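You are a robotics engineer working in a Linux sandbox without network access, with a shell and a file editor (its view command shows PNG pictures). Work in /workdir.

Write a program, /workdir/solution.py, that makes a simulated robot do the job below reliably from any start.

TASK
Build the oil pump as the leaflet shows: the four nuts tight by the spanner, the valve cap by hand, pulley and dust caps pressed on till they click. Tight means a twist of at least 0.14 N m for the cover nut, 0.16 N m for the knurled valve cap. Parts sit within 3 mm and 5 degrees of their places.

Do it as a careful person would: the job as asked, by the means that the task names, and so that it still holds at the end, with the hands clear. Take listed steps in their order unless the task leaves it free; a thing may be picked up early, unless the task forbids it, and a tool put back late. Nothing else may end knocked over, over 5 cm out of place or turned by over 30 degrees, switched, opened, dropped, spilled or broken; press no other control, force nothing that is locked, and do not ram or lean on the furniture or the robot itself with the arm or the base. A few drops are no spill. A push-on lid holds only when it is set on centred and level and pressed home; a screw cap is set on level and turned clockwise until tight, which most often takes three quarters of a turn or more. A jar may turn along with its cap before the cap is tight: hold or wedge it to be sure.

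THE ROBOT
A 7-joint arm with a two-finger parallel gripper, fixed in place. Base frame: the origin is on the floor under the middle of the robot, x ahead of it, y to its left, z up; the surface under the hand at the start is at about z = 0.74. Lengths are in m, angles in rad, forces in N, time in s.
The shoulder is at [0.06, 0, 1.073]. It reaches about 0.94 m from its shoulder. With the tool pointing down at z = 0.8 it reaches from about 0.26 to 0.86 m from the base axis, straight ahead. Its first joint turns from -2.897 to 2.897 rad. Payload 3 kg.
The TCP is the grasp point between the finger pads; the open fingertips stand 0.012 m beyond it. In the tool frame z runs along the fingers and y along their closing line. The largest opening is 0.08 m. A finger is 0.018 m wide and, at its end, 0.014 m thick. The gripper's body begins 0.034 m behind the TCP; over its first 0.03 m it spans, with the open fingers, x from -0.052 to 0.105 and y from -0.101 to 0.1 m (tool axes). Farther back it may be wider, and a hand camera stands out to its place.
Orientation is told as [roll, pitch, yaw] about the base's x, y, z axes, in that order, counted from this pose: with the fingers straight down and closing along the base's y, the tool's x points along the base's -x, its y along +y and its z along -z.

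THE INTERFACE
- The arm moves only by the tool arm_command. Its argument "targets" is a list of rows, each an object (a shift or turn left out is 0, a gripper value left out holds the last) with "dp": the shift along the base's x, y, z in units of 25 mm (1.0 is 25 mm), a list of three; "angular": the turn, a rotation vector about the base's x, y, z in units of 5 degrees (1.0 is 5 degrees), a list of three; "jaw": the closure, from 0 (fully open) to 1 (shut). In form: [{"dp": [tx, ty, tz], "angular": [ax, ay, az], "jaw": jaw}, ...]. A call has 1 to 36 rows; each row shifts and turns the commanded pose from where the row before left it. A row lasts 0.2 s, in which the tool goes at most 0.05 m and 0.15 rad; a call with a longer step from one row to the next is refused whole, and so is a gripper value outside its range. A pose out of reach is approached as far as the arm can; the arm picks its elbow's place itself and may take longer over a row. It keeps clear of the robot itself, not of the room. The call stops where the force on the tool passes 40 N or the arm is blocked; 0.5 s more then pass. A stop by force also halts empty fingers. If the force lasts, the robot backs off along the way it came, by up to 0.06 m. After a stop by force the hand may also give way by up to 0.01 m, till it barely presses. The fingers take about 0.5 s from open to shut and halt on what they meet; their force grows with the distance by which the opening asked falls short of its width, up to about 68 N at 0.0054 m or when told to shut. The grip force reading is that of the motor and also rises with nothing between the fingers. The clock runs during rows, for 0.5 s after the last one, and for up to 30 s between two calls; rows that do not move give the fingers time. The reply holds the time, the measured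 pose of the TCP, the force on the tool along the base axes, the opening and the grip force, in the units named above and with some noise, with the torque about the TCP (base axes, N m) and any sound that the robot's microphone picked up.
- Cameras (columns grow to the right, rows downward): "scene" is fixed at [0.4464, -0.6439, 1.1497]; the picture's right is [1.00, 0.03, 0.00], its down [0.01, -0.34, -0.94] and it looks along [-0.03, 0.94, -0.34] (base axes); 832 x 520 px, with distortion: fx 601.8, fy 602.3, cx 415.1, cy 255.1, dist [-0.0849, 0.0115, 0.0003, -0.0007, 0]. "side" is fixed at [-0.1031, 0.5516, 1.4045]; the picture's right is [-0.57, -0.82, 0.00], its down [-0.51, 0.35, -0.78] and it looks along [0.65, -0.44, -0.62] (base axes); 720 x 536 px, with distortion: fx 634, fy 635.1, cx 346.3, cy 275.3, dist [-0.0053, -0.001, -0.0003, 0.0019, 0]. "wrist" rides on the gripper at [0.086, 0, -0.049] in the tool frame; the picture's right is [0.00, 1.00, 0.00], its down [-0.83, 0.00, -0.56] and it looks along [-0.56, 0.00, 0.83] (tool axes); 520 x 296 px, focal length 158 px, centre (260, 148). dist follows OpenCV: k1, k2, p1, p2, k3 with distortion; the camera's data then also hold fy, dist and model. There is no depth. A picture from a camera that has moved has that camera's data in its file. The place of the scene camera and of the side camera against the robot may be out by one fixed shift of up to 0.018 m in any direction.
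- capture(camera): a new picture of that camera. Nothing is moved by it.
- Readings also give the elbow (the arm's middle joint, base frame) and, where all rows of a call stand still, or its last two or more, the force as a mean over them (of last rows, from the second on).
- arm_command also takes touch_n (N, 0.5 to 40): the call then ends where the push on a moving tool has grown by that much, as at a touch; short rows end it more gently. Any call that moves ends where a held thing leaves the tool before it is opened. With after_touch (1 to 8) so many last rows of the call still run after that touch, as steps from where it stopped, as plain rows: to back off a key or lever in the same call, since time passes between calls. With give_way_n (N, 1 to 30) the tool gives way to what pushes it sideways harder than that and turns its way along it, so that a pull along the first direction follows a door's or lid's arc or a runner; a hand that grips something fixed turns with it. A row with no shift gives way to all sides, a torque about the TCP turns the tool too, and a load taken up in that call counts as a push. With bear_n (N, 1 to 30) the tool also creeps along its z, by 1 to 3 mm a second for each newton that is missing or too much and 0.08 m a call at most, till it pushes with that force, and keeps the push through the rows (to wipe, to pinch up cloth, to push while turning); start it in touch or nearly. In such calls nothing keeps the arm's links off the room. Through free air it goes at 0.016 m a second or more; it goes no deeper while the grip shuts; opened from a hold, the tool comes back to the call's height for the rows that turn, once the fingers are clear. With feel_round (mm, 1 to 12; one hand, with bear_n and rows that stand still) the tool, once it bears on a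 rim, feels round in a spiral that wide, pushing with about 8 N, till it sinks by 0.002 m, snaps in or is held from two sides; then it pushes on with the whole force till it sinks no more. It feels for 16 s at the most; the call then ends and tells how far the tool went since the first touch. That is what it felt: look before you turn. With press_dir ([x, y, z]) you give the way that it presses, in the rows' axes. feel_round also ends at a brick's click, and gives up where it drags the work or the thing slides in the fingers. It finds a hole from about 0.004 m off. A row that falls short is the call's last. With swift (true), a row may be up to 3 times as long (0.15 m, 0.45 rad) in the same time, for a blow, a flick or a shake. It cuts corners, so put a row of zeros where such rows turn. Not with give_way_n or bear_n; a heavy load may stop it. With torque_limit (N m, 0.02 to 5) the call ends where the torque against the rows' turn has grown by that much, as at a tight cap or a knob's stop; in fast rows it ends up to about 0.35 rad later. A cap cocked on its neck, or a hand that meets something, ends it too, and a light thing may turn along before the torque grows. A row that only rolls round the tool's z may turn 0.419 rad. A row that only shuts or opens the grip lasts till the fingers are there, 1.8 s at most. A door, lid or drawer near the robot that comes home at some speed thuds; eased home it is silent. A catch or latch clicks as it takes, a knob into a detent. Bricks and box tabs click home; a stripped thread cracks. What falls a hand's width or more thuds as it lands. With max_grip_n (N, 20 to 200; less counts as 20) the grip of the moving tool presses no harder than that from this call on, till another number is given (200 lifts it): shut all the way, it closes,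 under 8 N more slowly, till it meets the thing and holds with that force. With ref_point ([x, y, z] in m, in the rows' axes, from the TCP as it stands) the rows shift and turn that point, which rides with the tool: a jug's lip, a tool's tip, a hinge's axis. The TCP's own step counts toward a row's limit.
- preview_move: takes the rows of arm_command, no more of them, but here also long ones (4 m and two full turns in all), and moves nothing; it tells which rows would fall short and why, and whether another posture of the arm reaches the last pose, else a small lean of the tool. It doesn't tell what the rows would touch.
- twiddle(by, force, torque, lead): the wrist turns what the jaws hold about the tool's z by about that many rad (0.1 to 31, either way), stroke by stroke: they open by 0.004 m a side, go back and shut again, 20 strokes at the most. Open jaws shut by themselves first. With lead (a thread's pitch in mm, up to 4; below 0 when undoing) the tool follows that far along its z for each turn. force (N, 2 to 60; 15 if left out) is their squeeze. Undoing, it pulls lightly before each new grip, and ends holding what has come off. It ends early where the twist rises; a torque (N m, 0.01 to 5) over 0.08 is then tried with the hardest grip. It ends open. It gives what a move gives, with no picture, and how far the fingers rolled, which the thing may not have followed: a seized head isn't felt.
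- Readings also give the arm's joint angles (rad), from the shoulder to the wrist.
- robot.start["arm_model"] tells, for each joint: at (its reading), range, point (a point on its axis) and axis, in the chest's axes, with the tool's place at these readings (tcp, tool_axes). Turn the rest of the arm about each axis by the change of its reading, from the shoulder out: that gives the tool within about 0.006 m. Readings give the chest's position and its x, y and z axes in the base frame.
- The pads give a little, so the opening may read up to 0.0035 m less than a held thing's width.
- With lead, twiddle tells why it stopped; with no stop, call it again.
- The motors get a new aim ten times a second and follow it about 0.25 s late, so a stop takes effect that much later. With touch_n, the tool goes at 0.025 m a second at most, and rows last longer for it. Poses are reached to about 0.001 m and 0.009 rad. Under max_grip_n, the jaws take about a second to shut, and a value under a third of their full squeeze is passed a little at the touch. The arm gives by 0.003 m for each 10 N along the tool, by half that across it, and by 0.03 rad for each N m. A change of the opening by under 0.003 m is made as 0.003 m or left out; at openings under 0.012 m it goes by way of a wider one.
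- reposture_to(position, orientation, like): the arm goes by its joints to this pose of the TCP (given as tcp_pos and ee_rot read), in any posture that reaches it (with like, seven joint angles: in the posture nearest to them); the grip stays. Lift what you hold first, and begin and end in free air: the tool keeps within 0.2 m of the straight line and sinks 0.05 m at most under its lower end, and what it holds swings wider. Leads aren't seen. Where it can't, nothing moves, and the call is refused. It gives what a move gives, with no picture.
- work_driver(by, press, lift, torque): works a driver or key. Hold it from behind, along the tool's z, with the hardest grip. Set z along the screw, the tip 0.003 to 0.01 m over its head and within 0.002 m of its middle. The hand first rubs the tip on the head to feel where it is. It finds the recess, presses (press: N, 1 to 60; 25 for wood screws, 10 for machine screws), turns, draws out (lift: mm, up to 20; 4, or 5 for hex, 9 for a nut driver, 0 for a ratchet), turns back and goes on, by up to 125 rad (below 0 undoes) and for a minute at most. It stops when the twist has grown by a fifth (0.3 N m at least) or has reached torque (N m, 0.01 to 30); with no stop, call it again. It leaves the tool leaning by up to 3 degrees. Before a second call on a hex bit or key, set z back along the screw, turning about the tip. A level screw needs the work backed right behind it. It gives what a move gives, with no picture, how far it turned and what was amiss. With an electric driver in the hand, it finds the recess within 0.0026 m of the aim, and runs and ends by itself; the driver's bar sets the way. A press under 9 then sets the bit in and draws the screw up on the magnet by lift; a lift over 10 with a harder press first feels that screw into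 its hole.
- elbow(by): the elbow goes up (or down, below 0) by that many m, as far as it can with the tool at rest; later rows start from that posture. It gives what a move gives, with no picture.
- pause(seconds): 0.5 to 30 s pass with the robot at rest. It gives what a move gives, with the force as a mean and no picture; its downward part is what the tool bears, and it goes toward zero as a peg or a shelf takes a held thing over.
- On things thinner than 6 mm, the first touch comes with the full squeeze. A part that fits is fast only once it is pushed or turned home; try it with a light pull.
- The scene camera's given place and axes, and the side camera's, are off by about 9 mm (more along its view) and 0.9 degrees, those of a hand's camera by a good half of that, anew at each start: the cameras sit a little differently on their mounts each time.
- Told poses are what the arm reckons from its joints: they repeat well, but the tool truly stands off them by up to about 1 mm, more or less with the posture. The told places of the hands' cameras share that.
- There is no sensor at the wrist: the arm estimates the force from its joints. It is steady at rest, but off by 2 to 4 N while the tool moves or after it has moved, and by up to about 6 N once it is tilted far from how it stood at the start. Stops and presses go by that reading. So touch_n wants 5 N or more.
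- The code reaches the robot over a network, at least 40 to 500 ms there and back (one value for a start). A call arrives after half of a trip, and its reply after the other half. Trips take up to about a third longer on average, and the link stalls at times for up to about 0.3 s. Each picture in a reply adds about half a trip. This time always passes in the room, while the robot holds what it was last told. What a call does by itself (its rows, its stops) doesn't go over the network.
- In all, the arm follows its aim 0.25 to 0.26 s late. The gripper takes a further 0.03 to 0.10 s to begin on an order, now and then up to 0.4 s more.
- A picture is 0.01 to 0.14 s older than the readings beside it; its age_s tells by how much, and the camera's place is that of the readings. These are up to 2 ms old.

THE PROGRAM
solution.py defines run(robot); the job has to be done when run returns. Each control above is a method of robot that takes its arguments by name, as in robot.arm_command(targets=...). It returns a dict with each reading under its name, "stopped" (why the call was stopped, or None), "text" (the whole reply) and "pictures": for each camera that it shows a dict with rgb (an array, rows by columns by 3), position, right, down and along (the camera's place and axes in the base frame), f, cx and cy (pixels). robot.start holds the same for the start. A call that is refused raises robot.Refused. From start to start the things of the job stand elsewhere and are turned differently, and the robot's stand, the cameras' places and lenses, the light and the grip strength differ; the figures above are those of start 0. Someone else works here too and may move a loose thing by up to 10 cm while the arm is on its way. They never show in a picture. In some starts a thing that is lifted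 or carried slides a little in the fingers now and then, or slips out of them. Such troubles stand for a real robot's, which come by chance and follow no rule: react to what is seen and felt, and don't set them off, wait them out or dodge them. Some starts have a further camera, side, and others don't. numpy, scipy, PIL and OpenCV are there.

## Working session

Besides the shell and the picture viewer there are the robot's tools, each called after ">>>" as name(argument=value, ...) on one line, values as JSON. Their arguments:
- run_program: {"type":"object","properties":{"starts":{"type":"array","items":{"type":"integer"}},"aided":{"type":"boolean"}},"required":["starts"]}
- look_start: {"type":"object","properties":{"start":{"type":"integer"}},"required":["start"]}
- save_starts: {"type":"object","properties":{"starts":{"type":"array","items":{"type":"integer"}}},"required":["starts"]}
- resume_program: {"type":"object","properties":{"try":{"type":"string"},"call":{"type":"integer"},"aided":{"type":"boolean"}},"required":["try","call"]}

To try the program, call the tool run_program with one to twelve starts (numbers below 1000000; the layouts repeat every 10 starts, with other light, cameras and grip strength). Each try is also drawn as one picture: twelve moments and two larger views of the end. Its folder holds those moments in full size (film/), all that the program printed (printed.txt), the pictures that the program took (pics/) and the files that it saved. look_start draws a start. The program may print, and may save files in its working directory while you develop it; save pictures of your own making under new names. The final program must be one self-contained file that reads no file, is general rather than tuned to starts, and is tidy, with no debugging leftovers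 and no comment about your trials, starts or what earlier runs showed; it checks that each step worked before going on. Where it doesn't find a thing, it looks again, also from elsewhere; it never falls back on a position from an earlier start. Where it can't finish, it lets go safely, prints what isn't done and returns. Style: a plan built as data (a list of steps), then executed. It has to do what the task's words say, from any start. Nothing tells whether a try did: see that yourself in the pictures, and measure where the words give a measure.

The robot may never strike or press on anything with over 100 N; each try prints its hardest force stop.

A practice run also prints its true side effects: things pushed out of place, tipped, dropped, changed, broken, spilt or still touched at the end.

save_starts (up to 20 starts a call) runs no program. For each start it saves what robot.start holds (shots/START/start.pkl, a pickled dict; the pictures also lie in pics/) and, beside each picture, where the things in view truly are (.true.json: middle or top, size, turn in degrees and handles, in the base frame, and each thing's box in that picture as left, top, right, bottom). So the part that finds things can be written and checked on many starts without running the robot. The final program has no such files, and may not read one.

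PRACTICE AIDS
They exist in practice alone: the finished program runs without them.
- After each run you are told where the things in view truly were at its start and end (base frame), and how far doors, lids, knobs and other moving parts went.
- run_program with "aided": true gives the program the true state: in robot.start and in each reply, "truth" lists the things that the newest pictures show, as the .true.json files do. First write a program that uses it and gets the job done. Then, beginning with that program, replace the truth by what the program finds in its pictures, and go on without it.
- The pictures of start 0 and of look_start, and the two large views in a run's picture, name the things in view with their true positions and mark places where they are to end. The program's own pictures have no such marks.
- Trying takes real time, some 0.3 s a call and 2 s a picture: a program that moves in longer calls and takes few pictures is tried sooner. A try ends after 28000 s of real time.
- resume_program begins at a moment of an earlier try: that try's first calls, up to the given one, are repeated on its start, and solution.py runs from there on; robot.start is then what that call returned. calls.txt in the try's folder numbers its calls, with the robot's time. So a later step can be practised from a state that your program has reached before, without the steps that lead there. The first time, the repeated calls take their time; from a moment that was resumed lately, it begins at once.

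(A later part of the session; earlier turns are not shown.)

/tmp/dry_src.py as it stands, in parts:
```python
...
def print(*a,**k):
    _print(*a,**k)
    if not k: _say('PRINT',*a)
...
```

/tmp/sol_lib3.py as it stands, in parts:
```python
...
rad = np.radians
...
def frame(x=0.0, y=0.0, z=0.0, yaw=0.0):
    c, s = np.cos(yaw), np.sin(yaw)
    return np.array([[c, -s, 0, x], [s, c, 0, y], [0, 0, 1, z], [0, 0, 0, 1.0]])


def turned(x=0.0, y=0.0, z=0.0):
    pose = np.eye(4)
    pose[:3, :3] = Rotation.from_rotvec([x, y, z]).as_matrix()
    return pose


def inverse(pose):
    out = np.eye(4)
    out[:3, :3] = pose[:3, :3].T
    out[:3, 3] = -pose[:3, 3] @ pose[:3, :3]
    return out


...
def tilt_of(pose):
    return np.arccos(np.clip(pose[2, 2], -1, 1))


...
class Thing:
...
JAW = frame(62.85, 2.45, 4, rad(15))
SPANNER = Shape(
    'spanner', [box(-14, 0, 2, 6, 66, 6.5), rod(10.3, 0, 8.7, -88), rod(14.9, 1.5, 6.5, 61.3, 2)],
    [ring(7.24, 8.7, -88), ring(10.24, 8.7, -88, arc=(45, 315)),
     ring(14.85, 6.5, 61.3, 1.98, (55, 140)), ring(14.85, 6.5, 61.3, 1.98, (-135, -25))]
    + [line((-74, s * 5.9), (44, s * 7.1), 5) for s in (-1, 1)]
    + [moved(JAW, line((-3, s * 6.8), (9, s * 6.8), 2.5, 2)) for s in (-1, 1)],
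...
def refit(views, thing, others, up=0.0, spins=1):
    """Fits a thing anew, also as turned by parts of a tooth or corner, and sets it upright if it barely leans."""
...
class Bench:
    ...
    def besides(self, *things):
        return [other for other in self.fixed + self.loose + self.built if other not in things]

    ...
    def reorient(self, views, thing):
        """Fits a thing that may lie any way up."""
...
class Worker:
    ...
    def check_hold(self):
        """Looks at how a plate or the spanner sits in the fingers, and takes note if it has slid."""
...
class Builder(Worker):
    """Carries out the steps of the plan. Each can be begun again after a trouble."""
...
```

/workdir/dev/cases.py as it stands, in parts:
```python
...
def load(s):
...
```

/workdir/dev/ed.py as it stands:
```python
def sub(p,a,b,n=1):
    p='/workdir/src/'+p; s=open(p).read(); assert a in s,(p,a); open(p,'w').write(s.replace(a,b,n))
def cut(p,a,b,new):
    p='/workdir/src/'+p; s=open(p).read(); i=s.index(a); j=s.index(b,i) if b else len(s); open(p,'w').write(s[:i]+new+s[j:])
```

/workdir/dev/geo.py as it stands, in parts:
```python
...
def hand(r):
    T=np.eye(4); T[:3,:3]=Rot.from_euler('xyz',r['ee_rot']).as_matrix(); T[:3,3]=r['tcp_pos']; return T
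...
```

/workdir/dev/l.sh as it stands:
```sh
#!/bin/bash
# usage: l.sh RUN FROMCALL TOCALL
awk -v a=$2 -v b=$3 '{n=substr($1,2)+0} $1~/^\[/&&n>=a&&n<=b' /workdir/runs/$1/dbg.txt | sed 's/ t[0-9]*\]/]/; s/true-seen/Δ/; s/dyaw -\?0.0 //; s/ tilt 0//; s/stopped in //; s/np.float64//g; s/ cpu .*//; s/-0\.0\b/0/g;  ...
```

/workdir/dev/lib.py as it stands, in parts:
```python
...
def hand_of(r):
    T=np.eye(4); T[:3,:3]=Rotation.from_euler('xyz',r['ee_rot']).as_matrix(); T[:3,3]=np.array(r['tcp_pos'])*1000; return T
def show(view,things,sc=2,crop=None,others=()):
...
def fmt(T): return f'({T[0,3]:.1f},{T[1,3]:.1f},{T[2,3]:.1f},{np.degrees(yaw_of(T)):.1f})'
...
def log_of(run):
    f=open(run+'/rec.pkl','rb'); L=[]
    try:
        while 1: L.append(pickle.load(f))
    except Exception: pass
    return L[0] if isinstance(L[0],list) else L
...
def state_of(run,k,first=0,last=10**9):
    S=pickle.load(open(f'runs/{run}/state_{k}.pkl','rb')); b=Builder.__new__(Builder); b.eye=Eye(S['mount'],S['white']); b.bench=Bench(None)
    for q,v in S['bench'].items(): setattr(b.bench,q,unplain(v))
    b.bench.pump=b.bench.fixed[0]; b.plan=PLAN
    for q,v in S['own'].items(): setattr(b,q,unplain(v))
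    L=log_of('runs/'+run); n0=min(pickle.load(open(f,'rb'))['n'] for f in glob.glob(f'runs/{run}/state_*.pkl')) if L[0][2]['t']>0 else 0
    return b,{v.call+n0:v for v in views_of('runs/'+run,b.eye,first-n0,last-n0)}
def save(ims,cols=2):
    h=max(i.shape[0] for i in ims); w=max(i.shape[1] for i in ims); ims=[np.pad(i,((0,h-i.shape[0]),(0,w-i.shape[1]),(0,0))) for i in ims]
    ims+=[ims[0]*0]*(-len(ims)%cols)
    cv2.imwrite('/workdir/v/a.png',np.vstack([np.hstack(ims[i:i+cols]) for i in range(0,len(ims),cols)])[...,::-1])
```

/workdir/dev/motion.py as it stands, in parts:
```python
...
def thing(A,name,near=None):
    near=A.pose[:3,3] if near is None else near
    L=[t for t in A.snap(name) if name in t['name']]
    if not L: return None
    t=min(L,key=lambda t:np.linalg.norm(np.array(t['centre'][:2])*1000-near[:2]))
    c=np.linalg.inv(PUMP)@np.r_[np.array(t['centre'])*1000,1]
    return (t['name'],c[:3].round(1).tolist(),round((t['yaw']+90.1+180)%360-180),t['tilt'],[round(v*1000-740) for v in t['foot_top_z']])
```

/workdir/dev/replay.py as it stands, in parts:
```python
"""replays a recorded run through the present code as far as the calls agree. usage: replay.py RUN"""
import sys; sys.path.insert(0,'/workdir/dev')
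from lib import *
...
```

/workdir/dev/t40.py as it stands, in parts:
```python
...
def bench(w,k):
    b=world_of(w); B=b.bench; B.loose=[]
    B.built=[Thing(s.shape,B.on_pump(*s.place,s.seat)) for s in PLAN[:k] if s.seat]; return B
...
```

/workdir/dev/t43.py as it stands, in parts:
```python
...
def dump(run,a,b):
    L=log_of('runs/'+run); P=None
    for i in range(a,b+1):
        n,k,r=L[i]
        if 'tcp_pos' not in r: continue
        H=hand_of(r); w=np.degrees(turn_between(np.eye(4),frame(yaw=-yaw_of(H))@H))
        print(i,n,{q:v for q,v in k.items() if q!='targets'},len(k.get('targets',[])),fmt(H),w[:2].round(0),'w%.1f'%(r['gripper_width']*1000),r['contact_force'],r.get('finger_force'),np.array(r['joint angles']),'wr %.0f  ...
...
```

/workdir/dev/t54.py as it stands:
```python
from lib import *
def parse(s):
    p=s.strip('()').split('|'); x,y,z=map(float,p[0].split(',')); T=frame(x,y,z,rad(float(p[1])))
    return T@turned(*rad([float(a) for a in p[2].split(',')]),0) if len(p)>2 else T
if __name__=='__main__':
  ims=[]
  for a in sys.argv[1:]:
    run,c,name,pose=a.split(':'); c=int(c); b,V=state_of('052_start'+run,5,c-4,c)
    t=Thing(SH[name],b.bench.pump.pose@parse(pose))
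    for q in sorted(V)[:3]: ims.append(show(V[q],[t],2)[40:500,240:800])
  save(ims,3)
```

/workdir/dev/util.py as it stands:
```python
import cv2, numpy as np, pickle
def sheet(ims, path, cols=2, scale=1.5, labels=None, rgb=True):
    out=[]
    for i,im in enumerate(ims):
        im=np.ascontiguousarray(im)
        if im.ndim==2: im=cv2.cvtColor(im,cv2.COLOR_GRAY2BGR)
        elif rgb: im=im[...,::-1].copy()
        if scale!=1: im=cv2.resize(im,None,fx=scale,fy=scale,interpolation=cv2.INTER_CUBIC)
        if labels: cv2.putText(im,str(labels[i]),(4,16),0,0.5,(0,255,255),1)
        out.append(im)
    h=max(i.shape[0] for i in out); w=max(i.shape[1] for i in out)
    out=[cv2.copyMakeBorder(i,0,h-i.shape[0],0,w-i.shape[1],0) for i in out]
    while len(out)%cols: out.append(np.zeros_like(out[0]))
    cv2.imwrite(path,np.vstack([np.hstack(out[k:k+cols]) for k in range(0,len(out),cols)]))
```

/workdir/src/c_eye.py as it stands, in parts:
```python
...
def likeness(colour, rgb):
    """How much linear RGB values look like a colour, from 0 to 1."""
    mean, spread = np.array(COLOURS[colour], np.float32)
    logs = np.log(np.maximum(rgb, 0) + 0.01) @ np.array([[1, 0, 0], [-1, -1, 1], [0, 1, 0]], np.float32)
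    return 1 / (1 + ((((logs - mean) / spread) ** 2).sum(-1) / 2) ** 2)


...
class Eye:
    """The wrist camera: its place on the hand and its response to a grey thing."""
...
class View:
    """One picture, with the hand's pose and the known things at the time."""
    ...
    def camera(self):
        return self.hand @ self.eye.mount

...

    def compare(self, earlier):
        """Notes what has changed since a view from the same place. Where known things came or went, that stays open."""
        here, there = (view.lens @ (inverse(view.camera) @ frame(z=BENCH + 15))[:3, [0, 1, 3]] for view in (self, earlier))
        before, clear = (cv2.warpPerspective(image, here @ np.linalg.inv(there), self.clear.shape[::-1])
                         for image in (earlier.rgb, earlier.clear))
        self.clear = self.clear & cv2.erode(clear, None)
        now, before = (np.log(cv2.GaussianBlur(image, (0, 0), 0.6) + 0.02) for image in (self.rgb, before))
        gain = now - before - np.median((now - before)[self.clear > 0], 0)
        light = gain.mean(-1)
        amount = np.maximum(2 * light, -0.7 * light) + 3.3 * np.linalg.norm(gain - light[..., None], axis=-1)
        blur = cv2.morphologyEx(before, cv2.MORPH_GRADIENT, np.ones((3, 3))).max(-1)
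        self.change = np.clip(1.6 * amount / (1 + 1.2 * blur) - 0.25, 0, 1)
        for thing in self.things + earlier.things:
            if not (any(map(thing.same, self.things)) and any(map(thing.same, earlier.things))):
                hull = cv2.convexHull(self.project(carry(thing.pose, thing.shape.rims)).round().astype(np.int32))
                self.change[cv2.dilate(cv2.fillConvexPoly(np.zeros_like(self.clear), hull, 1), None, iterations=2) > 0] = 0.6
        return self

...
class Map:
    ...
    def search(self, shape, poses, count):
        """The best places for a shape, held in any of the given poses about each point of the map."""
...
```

View /workdir/v/a.png

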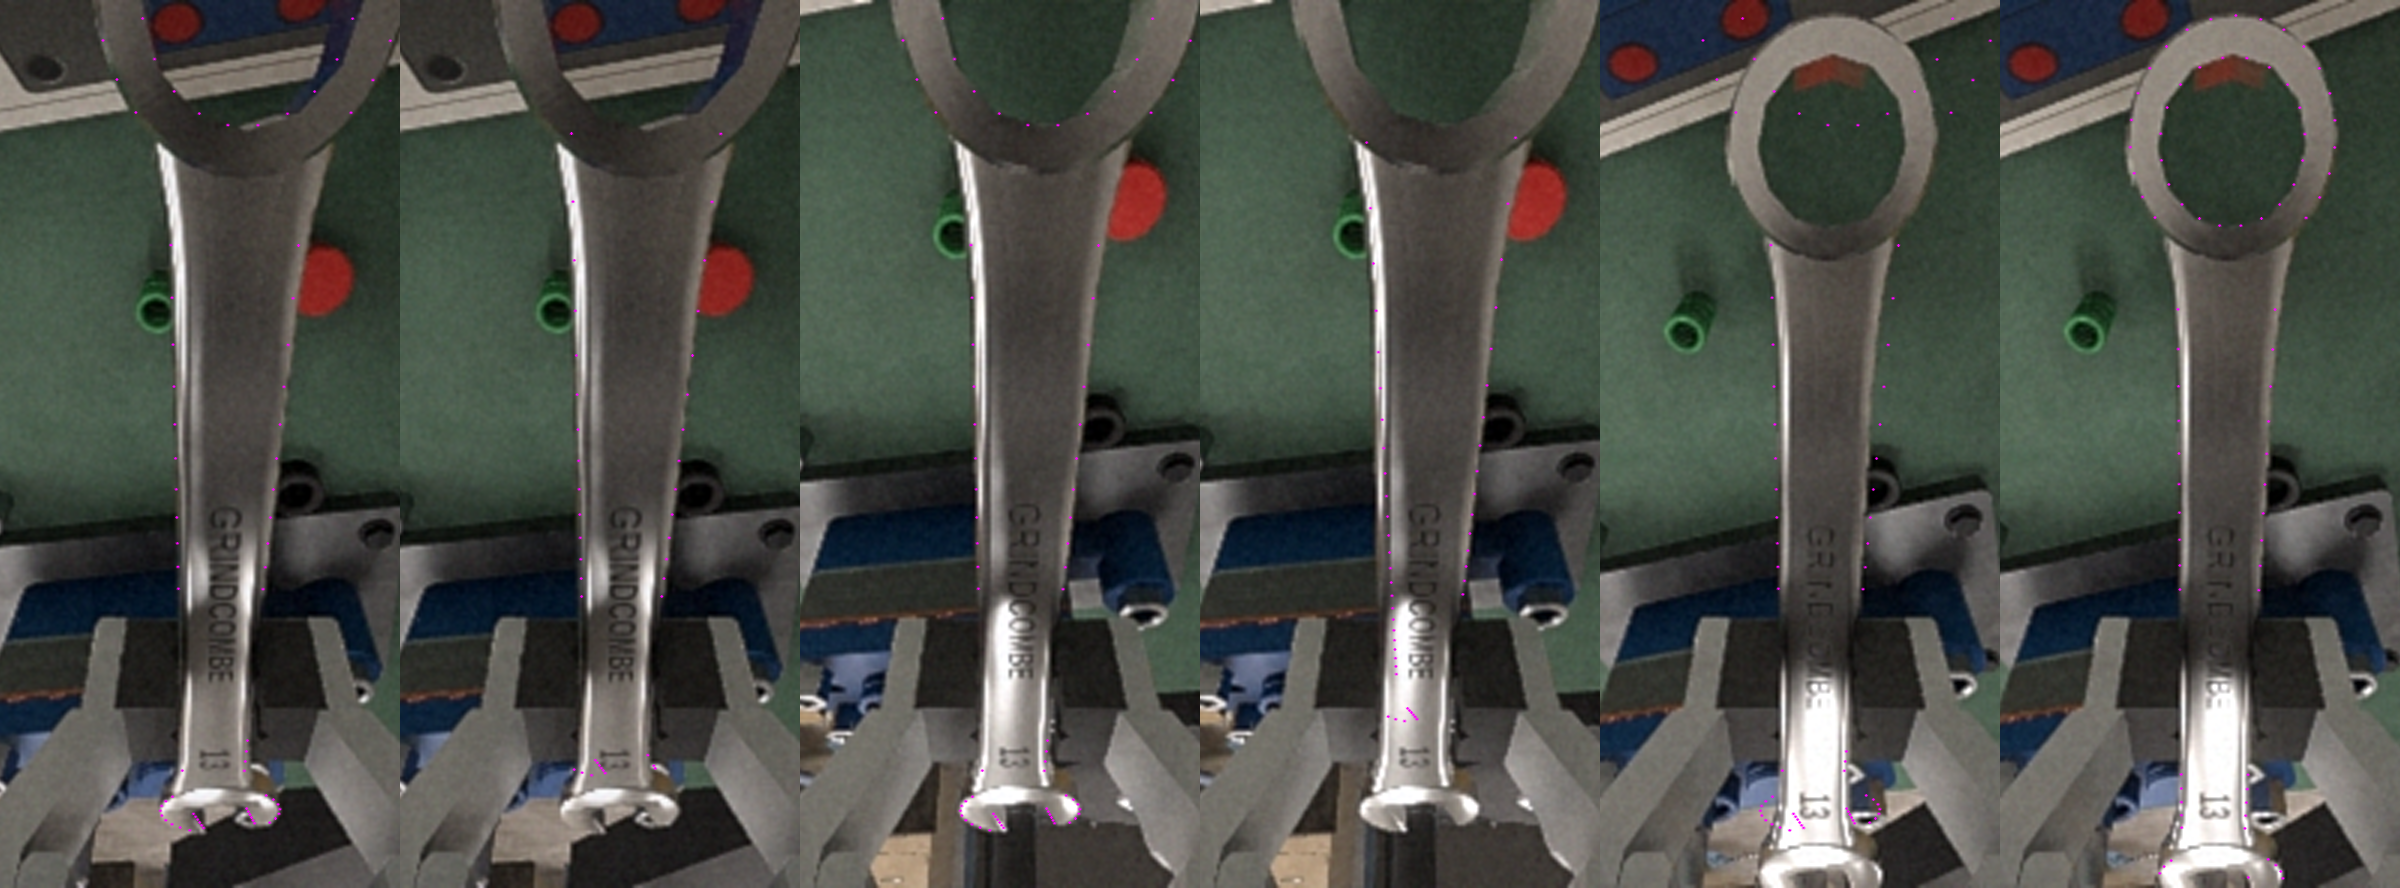

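```bash
cd /workdir && diff dev/old/src_052/c_eye.py src/c_eye.py; cat dev/t47.py; grep -h "hold seen" runs/053_start6[1-3]/dbg.txt | grep -v "w5[0-9]" | awk '$NF ~ /\|/ {print $1,$(NF-2),$NF}' | tr '\n' ' ' | cut -c1-3500
```

```text
from lib import *
import re
def parse(s):
    p=s.strip('()').split('|'); x,y,z=map(float,p[0].split(',')); T=frame(x,y,z,rad(float(p[1])))
    return T@turned(*rad([float(a) for a in p[2].split(',')]),0) if len(p)>2 else T
if not os.path.exists('dev/inhand.pkl'):
    D=[]
    for d in sorted(glob.glob('runs/047_*')+glob.glob('runs/051_*')):
        run=d[5:]; k=-1; rows=[]
        for l in open(d+'/dbg.txt'):
            m=re.search(r'\] == (\d+)',l)
            if m: k=int(m[1])
            m=re.search(r'took .* hold (\S+)',l)
            if m: hold=m[1]
            m=re.search(r'\[(\d+) t\d+\] hold seen .* TRUE in hand (\[.*?\]) dyaw \S+ tilt (\d+)',l)
            if m and k in (6,9,10) and int(m[3])<3: rows.append((k,int(m[1]),parse(hold),eval(m[2])))
        if not rows: continue
        S=pickle.load(open(d+'/state_6.pkl','rb')); L=log_of(d)
        for k,c,h,e in rows: D.append((run,k,c,h,e,S['mount'],S['white'],L[c][2]['png'],L[c][2]['lens'],hand_of(L[c-1][2]),L[c-1][2]['gripper_width']*1000))
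    pickle.dump(D,open('dev/inhand.pkl','wb'))
D=pickle.load(open('dev/inhand.pkl','rb'))
ims=[]
for run,k,c,h,e,M,W,png,lens,H,w in D:
    sh={6:CHAMBER,9:GASKET,10:COVER}[k]
    if len(sys.argv)>1 and sh.name not in sys.argv[1:]: continue
    v=View(Eye(M,W),dict(lens,rgb=cv2.imdecode(png,1)),H,w); out=[]
    true=frame(e[0]*(abs(e[0])>2))@h
    for off in (0,-6.5,5,-3):
        b=Builder.__new__(Builder); b.look=lambda:v; b.held=Thing(sh,H@h); b.hold=frame(off)@true
        s=b.check_hold(); err=inverse(H)@s.pose; out.append(f"{(err-true)[0,3]:5.1f},{(err-true)[2,3]:4.1f},{np.degrees(turn_between(true,err)[1]):4.1f}|{s.score:.2f}|{(b.hold-true)[0,3]:4.1f}")
        if off==0: ims.append(show(v,[s],1))
    print(run,sh.name,np.degrees(tilt_of(h)).round(),e,*out)
save(ims[:12],3)
[842 1.02 (0.1,-0.1,-9.7|-0.1|-0.1,-0.4) [854 1.04 (0.1,-0.1,-9.9|-0.1|-0.4,-0.1) [868 1.06 (0.2,-0.1,-9.4|-0.1|-0.7,-0.1) [912 1.02 (-0.3,0.2,-12.6|0.2|-0.8,2.5) [933 1.07 (-0.2,-0.1,-11.0|0.3|-0.8,2.2) [958 1.10 (0.2,-0.2,-9.0|-0.0|-1.1,0.4) [983 1.08 (0.3,-0.2,-9.2|-0.3|-1.3,0.1) [1006 1.09 (0.3,-0.2,-9.1|-0.2|-1.4,0.6) [1025 1.01 (0.1,-0.1,-11.2|0.2|-1.3,1.4) [1057 1.04 (-0.2,0.0,-12.5|0.1|-1.1,2.6) [1083 1.05 (-0.4,0.4,-14.2|0.4|-1.0,3.5) [1120 1.00 (-0.2,0.6,-14.3|0.5|-0.9,3.2) [1154 1.05 (-0.6,0.7,-16.2|0.5|-0.7,4.7) [1187 1.05 (-0.7,0.9,-16.1|0.7|-0.7,4.6) [1221 1.02 (-0.8,1.2,-17.2|0.8|-0.7,5.0) [1257 1.08 (-1.0,1.1,-16.4|0.9|-0.7,5.1) [1291 1.08 (-0.9,1.1,-16.2|0.9|-0.8,4.9) [1325 0.99 (-0.9,1.0,-16.1|0.9|-0.8,4.9) [1360 1.00 (-0.8,1.1,-16.6|0.8|-0.8,4.6) [1394 1.01 (-0.8,1.2,-16.6|0.9|-0.8,4.5) [1429 1.00 (-1.0,1.2,-16.9|0.9|-0.8,4.9) [1463 0.95 (-0.9,1.2,-16.5|0.8|-0.8,4.5) [1496 1.06 (-1.0,1.0,-17.1|0.9|-0.8,5.4) [1522 1.06 (-0.3,-0.3,-9.7|-0.1|0.1,0.4) [1542 1.10 (-0.7,-0.5,-13.7|-0.2|-0.0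,3.3) [1580 1.10 (-1.2,-0.4,-16.1|-0.2|-0.1,4.9) [1622 1.09 (-1.2,-0.3,-15.9|-0.1|-0.1,4.8) [1664 1.07 (-1.2,-0.2,-16.0|-0.1|-0.2,4.8) [1704 1.09 (-1.2,-0.1,-15.9|-0.0|-0.3,4.6) [1744 1.07 (-0.9,-0.3,-14.6|-0.1|-0.3,3.6) [1785 1.09 (-0.8,-0.3,-13.8|-0.1|-0.5,3.1) [1826 1.10 (-1.2,-0.2,-16.3|-0.1|-0.5,4.4) [1867 1.10 (-0.9,-0.4,-15.2|-0.2|-0.6,3.5) [1909 1.09 (-0.7,-0.3,-13.7|-0.1|-0.7,2.3) [1949 0.94 (-0.8,-0.4,-15.7|-0.2|-0.8,2.4) [1996 1.00 (-0.4,-0.7,-14.1|-0.4|-0.5,0.9) [2038 1.00 (-0.7,-0.4,-16.0|-0.2|-0.4,2.8) [830 1.06 (-0.4,0.0,-10.3|-0.3|-0.2,-0.4) [842 1.07 (-0.5,0.1,-10.3|-0.1|-0.5,-0.3) [885 1.08 (-0.4,0.1,-10.3|0.1|-0.7,-0.4) [900 1.05 (-0.4,-0.0,-10.4|0.2|-0.7,-0.3) [911 1.04 (-0.5,-0.1,-10.5|0.1|-0.7,-0.4) [934 1.06 (-0.4,-0.1,-9.8|0.3|-0.5,1.0) [959 1.06 (-0.3,-0.1,-10.2|0.1|-0.4,0.8) [982 1.07 (-0.2,-0.1,-10.4|-0.1|-0.5,0.7) [1006 1.07 (-0.3,-0.2,-10.0|0.1|-0.3,1.0) [1018 1.07 (-0.3,-0.1,-10.1|-0.0|-0.3,0.6) [1030 1.07 (-0.2,0.1,-10.2|-0.1|-0.1,-0.3) [1047 1.03 (-0.2,-0.1,-10.2|0.2|0.1,-0.3) [1079 1.03 (-0.1,-0.1,-10.4|0.1|0.4,-0.5) [1103 1.01 (3.9,-0.0,-11.3|0.1|0.6,-0.8) [1125 1.09 (4.3,-0.2,-11.8|0.0|0.6,-0.8) [1163 0.99 (6.3,-0.2,-14.2|0.0|0.5,-0.3) [1189 1.07 (5.8,0.4,-16.8|0.5|0.3,2.6) [770 1.03 (-0.6,0.1,-9.3|0.0|0.4,0.0) [811 1.04 (-0.9,0.2,-12.4|0.4|0.7,2.4) [831 1.07 (-0.7,0.2,-11.2|0.5|0.7,1.7) [857 1.06 (-0.5,0.0,-9.1|0.2|0.7,0.3) [881 1.09 (-0.4,-0.0,-9.3|0.0|0.5,0.2) [905 1.04 (-0.4,0.1,-9.2|0.2|0.8,0.2) [926 1.01 (-0.4,0.1,-9.2|0.1|1.1,0.4) [939 1.06 (-0.8,0.1,-9.1|-0.2|1.0,1.3) [969 1.04 (-0.7,0.0,-9.2|-0.0|1.2,1.4) [992 1.10 (-0.6,-0.2,-9.5|0.2|1.3,1.6) [1028 1.06 (-0.6,-0.1,-9.5|0.1|1.5,1.4) [1053 1.09 (-0.4,-0.0,-9.5|0.2|1.5,1.4) 
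```

```bash
cd /workdir && diff dev/old/src_051/c_eye.py src/c_eye.py | head -40; cat > dev/t61.py <<'EOF'
from lib import *
import re
from t54 import parse
if not os.path.exists('dev/spanhand.pkl'):
    D=[]
    for d in sorted(glob.glob('runs/051_*')+glob.glob('runs/053_*')):
        rows=[]
        for l in open(d+'/dbg.txt'):
            m=re.search(r'\[(\d+) t\d+\] hold seen .* (\(\S+\))$',l.strip())
            if m: rows.append((int(m[1]),parse(m[2])))
        if not rows: continue
        S=pickle.load(open(d+'/state_6.pkl','rb')); L=log_of(d)
        for c,h in rows:
            if 'png' in L[c][2]: D.append((d[5:],c,h,S['mount'],S['white'],L[c][2]['png'],L[c][2]['lens'],hand_of(L[c-1][2]),L[c-1][2]['gripper_width']*1000))
    pickle.dump(D,open('dev/spanhand.pkl','wb'))
D=pickle.load(open('dev/spanhand.pkl','rb'))
def mk(c):
    def nearness(s,p):
        d=np.linalg.norm(p-s.camera[:3,3],axis=1)
        return (100/np.clip(d,d.mean()/c,d.mean()*c))**3 if len(d) else d
    return nearness
def run(v,hold):
    b=Builder.__new__(Builder); b.look=lambda:v; b.held=Thing(SPANNER,v.hand@hold); b.hold=hold; s=b.check_hold(); return b.hold,s.score
if __name__=='__main__':
  part=int(sys.argv[1]); rng=np.random.default_rng(part); E={}
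  for run_,c,h,M,W,png,lens,H,w in D[part::8]:
    v=View(Eye(M,W),dict(lens,rgb=cv2.imdecode(png,1)),H,w)
    if run_[:3]=='053':
        if run_[-2:] not in('61','64') or run_[-2:]=='64' and c>1350: continue
        h=frame(0,0,-10)
    starts=[h,frame(rng.uniform(-7,7),0,rng.uniform(-2,2))@turned(y=rad(rng.uniform(-7,7)))@h]
    for cl in (1.001,1.25,1.5,99):
        View.nearness=mk(cl)
        for k,s in enumerate(starts):
            o,sc=run(v,s); E.setdefault((run_[:3],cl,k),[]).append([*abs(((o-h)@JAW)[:3,3]),sc])
  for k,e in sorted(E.items()):
    e=np.array(e); print(k,len(e),'p50',np.percentile(e,50,0),'p90',np.percentile(e[:,:3],90,0),'max',e[:,:3].max(0))
EOF
python3 dev/t61.py 0 >/tmp/d1.txt; python3 dev/t61.py 3 > /tmp/d2.txt; cat /tmp/d1.txt /tmp/d2.txt
```

```text
89a90,93
>     def nearness(self, points):
>         """How much weight each point has in this view."""
>         return (100 / np.linalg.norm(points - self.camera[:3, 3], axis=1)) ** 3
> 
201,203c205,207
<         weight = (100 / np.linalg.norm(thing.pose[:3, 3] - view.camera[:3, 3])) ** 3
<         agreement += weight * (view.field[v, u] * (along[:, 0] - 1j * along[:, 1]) ** 2).real.sum()
<         seen += weight * len(points)
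---
>         weight = view.nearness(points)
>         agreement += weight @ (view.field[v, u] * (along[:, 0] - 1j * along[:, 1]) ** 2).real
>         seen += weight.sum()
205,206c209,211
<             u, v = view.project(points[view.sees(points, [thing, *others])]).round().astype(int).T
<             tally += weight * likeness(colour, view.rgb[v, u]).sum(), weight * len(u)
---
>             points = points[view.sees(points, [thing, *others])]
>             u, v = view.project(points).round().astype(int).T
>             tally += view.nearness(points) @ likeness(colour, view.rgb[v, u]), view.nearness(points).sum()
('051', 1.001, 0) 14 p50 [0.02 0.04 0.07 0.92] p90 [0.1  0.09 0.12] max [0.3  0.11 0.14]
('051', 1.001, 1) 14 p50 [0.03 0.04 0.07 0.93] p90 [0.12 0.1  0.12] max [0.3  0.14 0.13]
('051', 1.25, 0) 14 p50 [0.02 0.04 0.06 1.  ] p90 [0.14 0.1  0.12] max [0.3  0.18 0.14]
('051', 1.25, 1) 14 p50 [0.03 0.05 0.06 1.01] p90 [0.13 0.1  0.12] max [0.3  0.14 0.15]
('051', 1.5, 0) 14 p50 [0.04 0.04 0.06 1.04] p90 [0.23 0.27 2.66] max [0.3  0.56 4.38]
('051', 1.5, 1) 14 p50 [0.03 0.04 0.06 1.04] p90 [0.13 0.09 0.11] max [0.3  0.18 0.15]
('051', 99, 0) 14 p50 [0.04 0.04 0.07 1.05] p90 [0.29 0.48 4.19] max [0.83 1.05 7.09]
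('051', 99, 1) 14 p50 [0.04 0.06 0.07 1.05] p90 [0.41 0.6  3.25] max [0.74 1.03 6.34]
('053', 1.001, 0) 7 p50 [0.13 0.27 0.24 0.92] p90 [0.3  0.56 1.2 ] max [0.4  0.56 1.21]
('053', 1.001, 1) 7 p50 [0.12 0.28 0.25 0.93] p90 [0.3  0.57 1.2 ] max [0.39 0.58 1.2 ]
('053', 1.25, 0) 7 p50 [0.13 0.27 0.24 0.99] p90 [0.3  0.55 1.2 ] max [0.4  0.56 1.21]
('053', 1.25, 1) 7 p50 [0.11 0.28 0.25 0.97] p90 [0.22 0.58 4.05] max [0.25 0.61 8.33]
('053', 1.5, 0) 7 p50 [0.22 0.32 1.19 1.03] p90 [2.96 0.53 5.96] max [6.49 0.57 6.51]
('053', 1.5, 1) 7 p50 [0.11 0.5  1.2  1.01] p90 [2.63 0.6  4.09] max [6.28 0.61 8.33]
('053', 99, 0) 7 p50 [0.23 0.32 5.05 1.05] p90 [3.1  0.61 8.75] max [6.86 0.77 9.58]
('053', 99, 1) 7 p50 [0.11 0.28 1.2  1.04] p90 [2.88 0.58 6.11] max [6.9  0.61 8.33]
('051', 1.001, 0) 14 p50 [0.05 0.04 0.06 0.94] p90 [0.25 0.08 0.22] max [0.43 0.11 0.28]
('051', 1.001, 1) 14 p50 [0.05 0.05 0.04 0.96] p90 [0.24 0.1  0.14] max [0.35 0.18 0.22]
('051', 1.25, 0) 14 p50 [0.05 0.04 0.05 1.01] p90 [0.26 0.09 0.23] max [0.26 0.2  0.29]
('051', 1.25, 1) 14 p50 [0.06 0.05 0.04 1.  ] p90 [0.29 0.1  0.2 ] max [2.76 0.11 0.96]
('051', 1.5, 0) 14 p50 [0.05 0.03 0.06 1.02] p90 [0.26 0.12 0.23] max [0.3  0.2  0.26]
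('051', 1.5, 1) 14 p50 [0.05 0.04 0.04 1.02] p90 [0.28 0.1  0.16] max [0.35 0.18 0.22]
('051', 99, 0) 14 p50 [0.05 0.04 0.06 1.04] p90 [0.26 0.09 0.23] max [0.3  0.2  0.26]
('051', 99, 1) 14 p50 [0.06 0.04 0.05 1.04] p90 [0.28 0.16 4.34] max [6.07 0.6  6.88]
('053', 1.001, 0) 6 p50 [0.18 0.33 0.4  0.91] p90 [0.27 0.52 0.86] max [0.31 0.53 1.12]
('053', 1.001, 1) 6 p50 [0.16 0.32 0.42 0.92] p90 [0.26 0.53 0.84] max [0.3  0.56 1.1 ]
('053', 1.25, 0) 6 p50 [0.18 0.32 0.39 0.99] p90 [0.26 0.52 0.86] max [0.3  0.53 1.12]
('053', 1.25, 1) 6 p50 [0.22 0.32 0.27 1.  ] p90 [0.76 0.52 0.87] max [1.21 0.52 1.13]
('053', 1.5, 0) 6 p50 [0.26 0.52 0.79 1.03] p90 [6.09 0.75 3.3 ] max [6.32 0.76 5.48]
('053', 1.5, 1) 6 p50 [0.22 0.39 0.49 1.03] p90 [3.15 0.52 0.98] max [6.   0.52 1.13]
('053', 99, 0) 6 p50 [0.26 0.43 0.86 1.06] p90 [7.76 0.63 7.53] max [9.21 0.73 9.57]
('053', 99, 1) 6 p50 [0.27 0.32 0.75 0.98] p90 [8.37 0.51 1.7 ] max [9.22 0.51 2.27]
```

```bash
cd /workdir && cat > /tmp/e5.py <<'EOF'
import sys; sys.path.insert(0,'/workdir/dev')
from ed import *
cut('c_eye.py','    def nearness(','    def compare(','''    def nearness(self, points, thing):
        """How much weight each point of a thing has in this view. The spanner's far end counts as much as its near one."""
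        spots = np.broadcast_to(thing.middle, points.shape) if thing.shape is SPANNER else points
        return (100 / np.linalg.norm(spots - self.camera[:3, 3], axis=1)) ** 3

''')
sub('c_eye.py','weight = view.nearness(points)','weight = view.nearness(points, thing)')
sub('c_eye.py','''            tally += view.nearness(points) @ likeness(colour, view.rgb[v, u]), view.nearness(points).sum()
''','''            weight = view.nearness(points, thing)
            tally += weight @ likeness(colour, view.rgb[v, u]), weight.sum()
''')
EOF
python3 /tmp/e5.py; dev/l.sh 053_start60 95 135; echo; dev/l.sh 053_start62 228 300; echo; dev/l.sh 053_start65 1305 1390
```

```text
[100] visit bush 1 (-43.1,124.5,0|0) 1.10 
[100] grasp (-43.1,124.5,24.5|150.0) -> (-15.0,0,55.5|-180.0)
[107] took (-43.3,124.7,0|0) 1.04  hand (-43.5,124.7,40.7|150.1) hold (0.1,0,-24.3|-150.0) w16.7
[109] hold seen [1.3, -0.1, -0.6] [0.1, -2.2, 0] 0.71  w16.7 
[113]    stop: row 4: touch   z64.1 [0.4, -1.0, 0.9] w16.7
[114]    stop: row 3: F 40 N    z52.3 [-0.3, -0.6, 0.4] w16.7
[114] lowered True (-15.1,-0.1,28.0|30.3) [-0.01 -0.4   4.41]
[115]    stop: row 1: F 40 N    z52.5 [0.8, 0.3, 0.4] w20.7
[120] seated True (-15.0,0,22.0|30.3) 1.00 
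[120] == 3 set in a bush (15, 0)
[130] visit bush 1 (-10.6,160.9,0|0) 1.14 
[130] grasp (-10.6,160.9,24.5|120.0) -> (15.0,0,55.5|180.0)

[230] seated True (0,0,40.0|0.1) 0.87 
[230] == 7 set in the long gear (-15, 0)
[240] visit long gear 1 (12.9,59.2,0|13.2) 1.13 
[240] grasp (12.9,59.2,72.0|118.2) -> (-15.0,0,99.0|165.0)
[247] took (12.9,59.1,0|13.1) 1.19  hand (12.6,59.0,88.0|117.8) hold (-0.3,0,-72.0|-105.0) w10.6
[249] hold seen [0.1, 0, -3.7] [0.1, 2.3, 0] 0.92  w9.2 
[254]    stop: row 16: touch   z102.8 [-2.8, -2.2, 1.3] w9.2
[255] lowered False (-15.9,0.5,30.7|59.1) [-1.75 -1.83  6.37]
[255] ! the long gear does not go in
[257] hold seen [0.3, 0.1, -3.6] [-0.2, 1.8, 0.6] 1.07  w9.2 
[258]    stop: row 7: touch   z75.5 [-0.1, -1.8, 1.4] w9.2
[260] put down (-29.9,113.4,0|60.6) hand (-30.0,113.1,101.4|165.6|-0.2,0)
[274] visit long gear 3 (-30.3,113.0,0|91.8) 1.15 
[274] grasp (-30.3,113.0,72.0|166.8) -> (-15.0,0,99.0|165.0)
[283] took (-30.3,113.0,0|91.8) 1.14  hand (-29.9,112.5,87.9|166.5) hold (0.6,0,-72.3|-75.0) w10.6
[285] hold seen [0.4, -0.2, -0.8] [0.1, 3.6, 0.1] 0.94  w10.6 
[290] lowered True (-14.5,0.2,27.5|90.1) [ 0.1 -1.2 -2.2]
[296] seated True (-15.0,0,27.0|90.3) 1.12 
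[296] == 8 set in the short gear (15, 0)

[1311] visit seal 1 (20.1,149.8,0|0) 1.00 
[1311] grasp (20.1,149.8,16.0|150.0) -> (-15.0,0,96.0|165.0)
[1318] took (20.1,149.7,0|0) 0.97  hand (20.0,149.6,31.6|150.1|-0.2,0.2) hold (-0.1,0,-15.9|-150.0) w20.6
[1320] hold seen [1.5, 0, -0.6] [0, 1.9, 0] 0.70  w20.6 
[1325] lowered True (-14.9,0,80.6|14.6|0.3,0.1) [1.5 1.  1. ]
[1331] seated False (-15.3,0.5,81.9|15.4|0.2,2.6) 1.05 
[1331] ! the seal is not in its place
[1350] candidates seal []
[1350] searched (-15.3,0.5,81.9|15.4|0.2,2.6) missing [('seal', [])] last ('spanner', '(352.1,29.2,24.0|97.1)', (0.99))
[1354] seated True (-15.0,0,79.0|15.4) 1.11 
[1354] == 25 press the seal home (-15, 0)
[1362] == 26 press on the pulley (-15, 0)
[1372] visit pulley 1 (-174.9,-6.1,14.0|0) 1.05 
[1372] grasp (-174.9,-6.1,28.5|180.0) -> (-15.0,0,104.5|165.0)
[1379] took (-175.1,-6.4,14.0|0) 1.03  hand (-175.3,-6.3,44.6|-180.0) hold (-0.6,0,-14.8|-180.0) w42.4
[1381] hold seen [0.2, 0, -0.9] [0.1, -0.5, 0] 1.00  w42.6 
[1383]    stop: row 13: touch   z109.1 [-0.7, 1.0, 0.1] w42.6
[1383] lowered True (-15.8,0.3,94.3|-14.7) [-0.7  1.   0.1]
[1386]    stop:  snap  z105.3 [-1.2, -3.6, 18.0] w42.6
```

```bash
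cd /workdir && W=170 dev/l.sh 053_start67 95 260 | head -50; grep -n "PRINT" runs/053_start67/dbg.txt | sed 's/.*\[\([0-9]*\) t/\1 /' | cut -c1-100
```

```text
[100] visit bush 1 (-54.6,135.7,0|-0.2) 1.09 
[100] grasp (-54.6,135.7,24.5|149.8) -> (-15.0,0,55.5|180.0)
[107] took (-54.7,135.9,0|-0.2) 1.05  hand (-54.6,136.0,39.6|149.8) hold (-0.3,0,-24.9|-150.0) w16.4
[108]    stop: row 6: the held thing left the tool   z106.4 [0.3, -0.4, -0.8] w0.0
[108] ! the part has slipped out of the fingers
[127] candidates bush [('(-38.8,79.5,0|0)', (1.08)), ('(-36.4,90.0,5.5|-99.6|2.7,41.1)', (0.55)), ('(-49.4,78.3,25.1|1.3|0,88.8)', (0.36))]
[133] visit bush 3 (-38.6,79.5,0|44.9) 1.09 
[133] searched (-32.7,62.4,81.5|16.1) missing [] last ('bush', '(-38.6,79.5,0|44.9)', (1.09))
[143] visit bush 1 (-39.2,79.4,0|44.9) 1.15 
[143] grasp (-39.2,79.4,24.5|119.9) -> (-15.0,0,55.5|-180.0)
[146] took (-39.1,79.3,0|44.9) 0.50  hand (-39.0,80.0,48.2|119.9) hold (-0.3,0,-24.9|-150.0) w23.9
[146] ! the bush is not where it was
[157] visit bush 1 (-39.5,78.9,0|44.9) 0.01 
[157] PRINT the bush has left its place
[175] candidates bush [('(-65.6,153.2,0|0)', (0.97)), ('(-73.1,145.4,24.9|4.3|0,89.2)', (0.36)), ('(-66.3,137.5,14.3|60.6|-2.4,24.1)', (0.24))]
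[181] visit bush 3 (-65.4,153.3,0|44.9) 1.05 
[181] searched (-39.5,78.9,0|44.9) missing [] last ('bush', '(-65.4,153.3,0|44.9)', (1.05))
[183] visit bush 1 (-65.3,153.4,0|44.9) 1.06 
[183] grasp (-65.3,153.4,24.5|149.9) -> (-15.0,0,55.5|-180.0)
[190] took (-65.4,153.2,0|44.9) 1.06  hand (-64.9,152.4,40.0|149.9) hold (0.6,0,-24.1|-105.0) w16.4
[192] hold seen [1.0, 0.3, -0.8] [0, 0.6, 0] 0.82  w16.4 
[197] lowered True (-15.3,0,31.1|75.0) [ 0.2 -0.1  2.3]
[203] seated True (-15.0,0,22.0|75.0) 1.08 
[203] == 3 set in a bush (15, 0)
[213] visit bush 1 (-190.6,131.9,14.0|0) 0.98 
[213] grasp (-190.6,131.9,38.5|165.0) -> (15.0,0,55.5|180.0)
[220] took (-190.6,131.8,14.0|0) 1.03  hand (-190.0,131.9,54.2|165.1|0.1,0.3) hold (0.3,0,-24.5|-165.0) w16.4
[222] hold seen [1.9, 0.2, -1.3] [0, 0, 0] 0.75  w16.4 
[224] lowered True (15.3,0.3,31.0|14.8|-0.1,-0.2) [ 0.4 -1.3  1.5]
[230] seated True (15.0,0,22.0|14.8) 1.09 
[230] == 4 set in a dowel (-42, 0)
[240] visit dowel 1 (258.1,-138.2,4.0|0) 1.27 
[240] grasp (258.1,-138.2,43.0|120.0) -> (-42.0,0,67.0|90.0)
[247] took (258.3,-138.1,4.0|0) 1.19  hand (258.3,-137.6,59.5|120.0) hold (0.2,0,-39.2|-120.0) w6.8
[249] hold seen [-11.3, -0.1, 0.3] [0.3, 8.1, 0] 0.63  w6.8 
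[252]    stop: row 4: touch   z78.0 [1.3, -0.1, -0.4] w6.8
[253]    stop: row 3: it sank and bears again, or is held from two sides   z66.9 [0.4, -0.3, 1.3] w6.8
[253] lowered True (-41.8,-2.7,27.7|-30.9|0.4,0.7) [1.74 1.38 8.05]
[259] seated True (-42.0,0,28.0|-30.9) 0.94 
[259] == 5 set in a dowel (42, 0)
108 158] PRINT set in a bush: the part has slipped out of the fingers
146 207] PRINT set in a bush: the bush is not where it was
157 218] PRINT the bush has left its place
366 484] PRINT set in the short gear: the part has slipped out of the fingers
1419 2023] PRINT tighten a nut: the part has slipped out of the fingers
1461 2098] PRINT tighten a nut: the fingers have no room at the spanner
1479 2120] PRINT tighten a nut: the fingers have no room at the spanner
1996 2872] PRINT tighten a nut: the part has slipped out of the fingers
2576 3729] PRINT tighten a nut: the part has slipped out of the fingers
2723 3954] PRINT set in the piston: the part has slipped out of the fingers
2865 4137] PRINT screw on the valve cap: the part has slipped out of the fingers
2932 4246] PRINT screw on the valve cap: the part has slipped out of the fingers
3197 4634] PRINT the pump is built
```

```bash
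cd /workdir && W=190 dev/l.sh 053_start67 1415 1530 | head -50; echo; W=190 dev/l.sh 053_start67 1990 2080 | head -30;  echo; W=190 dev/l.sh 053_start67 2570 2660 | head -30
```

```text
[1419] ! the part has slipped out of the fingers
[1438] candidates spanner [('(167.0,26.3,-0.3|112.4|-1.3,0.5)', (0.8)), ('(381.6,-36.1,43.1|-90.1|-46.5,-19.4)', (0.24))]
[1444] visit spanner 3 (165.5,29.8,-1.9|112.6|-0.9,1.7) 0.79 
[1444] searched (88.5,-62.8,76.5|135.1|0.1,-0.3) missing [] last ('spanner', '(165.5,29.8,-1.9|112.6|-0.9,1.7)', (0.79))
[1458] visit spanner 3 (167.6,24.7,-0.2|112.8|-4.2,0.9) 0.79 
[1461] took (170.4,19.2,-0.4|112.8|-8.1,1.4) 0.87  hand (153.7,57.9,42.6|112.8|-1.1,14.9) hold (9.6,0.8,-19.7|0.6|1.4,2.9) w22.1
[1461] ! the fingers have no room at the spanner
[1476] visit spanner 3 (176.5,1.5,-0.2|-67.4|-8.2,2.7) 0.74 
[1479] took (176.1,3.5,-0.2|-68.2|1.0,-0.2) 0.80  hand (155.1,58.7,44.8|112.6|6.3,-4.9) hold (9.6,0.8,-19.7|0.6|1.4,2.9) w22.1
[1479] ! the fingers have no room at the spanner
[1494] visit spanner 3 (167.2,26.6,-0.1|112.8|-7.2,1.2) 0.87 
[1501] took (167.3,26.5,-0.4|112.7|-6.5,0.3) 0.51  hand (152.9,59.2,31.5|-67.1|-0.7,-14.1) hold (30.3,0.4,-24.8|179.0|-7.0,-13.9) w16.4
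[1503] hold seen [0, 0, 0] [0, 0, 0] 0.81  w16.4 (30.8,1.3,-30.0|178.5|-6.6,-24.6)
[1504]    stop: row 9: touch   z17.0 [-1.6, -1.3, 0.3] w16.4
[1506] put down (161.9,-127.0,0|67.8) hand (176.1,-89.7,33.1|-112.1|-0.6,-23.9)
[1508] visit spanner 1 (161.0,-125.3,0|66.9) 0.55 
[1508] grasp (161.0,-125.3,12.6|66.9) -> (365.1,26.2,36.6|102.3)
[1515] took (161.4,-123.9,0|67.4) 1.03  hand (161.7,-124.0,27.7|67.5) hold (-0.1,0,-12.9|0) w13.0
[1517] nut (41.7,-18.9,74.2|100.2) 1.24 
[1517] corner (42.0,-19.0,80.0|-169.8) 156.0 
[1519] hold seen [0, 0, 0] [0, 0, 0] 1.04  w13.0 (0,-0.1,-12.2|-0.2|0.1,-0.2)
[1523] SPANNER JAM
[1525] nut (42.0,-18.8,74.3|105.5) 1.31 
[1525] corner (42.0,-19.0,80.0|-164.5) 162.0 
[1527] hold seen [0, 0, 0] [0, 0, 0] 1.07  w13.0 (-0.8,0.1,-17.4|0.1|0,3.8)

[1996] dbg sight_nut AttributeError("'NoneType' object has no attribute 'pose'")
[1996] dbg fit_spanner TypeError("'NoneType' object is not subscriptable")
[1996] ! the part has slipped out of the fingers
[2015] candidates spanner []
[2015] searched (-13.5,44.8,120.0|104.6|-0.6,3.4) missing [('spanner', [])] last ('spring', '(-9.3,102.2,0|0)', (0.95))
[2071] candidates spanner [('(16.2,77.4,40.9|96.9|6.8,32.6)', (0.59))]
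[2077] visit spanner 3 (16.2,79.5,37.1|100.1|-1.3,34.6) 0.87 
[2077] searched () missing [] last ('spanner', '(16.2,79.5,37.1|100.1|-1.3,34.6)', (0.87))

[2576] ! the part has slipped out of the fingers
[2595] candidates spanner [('(65.0,-118.9,3.9|34.4|21.9,0.1)', (1.0))]
[2601] visit spanner 3 (65.0,-119.0,3.0|34.4|22.7,0) 1.01 
[2601] searched (18.2,-78.0,76.6|65.6) missing [] last ('spanner', '(65.0,-119.0,3.0|34.4|22.7,0)', (1.01))
[2615] visit spanner 3 (65.2,-118.9,3.5|34.4|22.3,-0.2) 1.04 
[2623] took (65.3,-118.9,3.5|34.5|21.5,0.1) 1.06  hand (42.5,-138.0,34.4|-145.6|-4.5,4.5) hold (-28.3,-1.1,-17.7|179.2|16.7,4.9) w12.0
[2625] hold seen [0, 0, 0] [0, 0, 0] 0.96  w12.0 (-28.5,-1.3,-18.6|179.7|16.6,0.8)
[2628] put down (-6.6,-150.7,0|49.5) hand (-23.0,-174.3,36.9|-130.3|-4.6,0.5)
[2630] visit spanner 1 (-6.7,-151.3,0|48.9) 1.05 
[2630] grasp (-6.7,-151.3,12.6|48.9) -> (365.1,26.2,36.6|102.3)
[2637]    stop: row 5: touch   z12.4 [0.5, 0.1, 1.3] w22.1
[2639] took (-6.6,-151.0,0|49.0) 1.09  hand (-6.4,-151.0,28.2|48.8) hold (-0.5,0,-12.4|0) w13.0
[2641] nut (41.9,-18.7,74.3|45.1) 1.28 
[2641] corner (42.0,-19.0,80.0|-164.9) 162.0 
[2643] hold seen [0, 0, 0] [0, 0, 0] 1.04  w13.0 (-0.4,0,-13.2|0|0.3,0.9)
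[2649] SPANNER ON
```

```bash
cd /workdir && cat > dev/t62.py <<'EOF'
from lib import *
from t54 import parse
b,V=state_of('053_start67',19,1400,1500); b.bench.loose=[x for x in b.bench.loose if x.shape is not SPANNER]
ims=[]
for cs,p in (((1440,1442,1444),'(167.0,26.3,-0.3|112.4|-1.3,0.5)'),((1454,1456,1458),'(165.5,29.8,-1.9|112.6|-0.9,1.7)'),((1472,1474,1476),'(170.4,19.2,-0.4|112.8|-8.1,1.4)')):
    vs=[V[c] for c in cs]; t=Thing(SPANNER,b.bench.pump.pose@parse(p),.5,True)
    b.bench.reorient(vs,t); refit(vs,t,b.bench.besides(t),spins=4); print(fmt(inverse(b.bench.pump.pose)@t.pose),np.degrees(tilt_of(t.pose)),t.score)
    if cs[0]==1454: ims+=[show(v,[t],2)[:,150:890] for v in vs]
ims.append(show(V[1461],[t],2)[:,150:890])
save(ims,2)
EOF
python3 dev/t62.py
```

```text
(176.7,1.7,-1.7,-67.4) 7.0896446647973335 0.6813855326056389
(169.3,20.8,-0.4,112.8) 4.667431671436876 0.7672300349978675
(176.5,1.5,-0.2,-67.4) 9.103059938190366 0.7131533251475656
```

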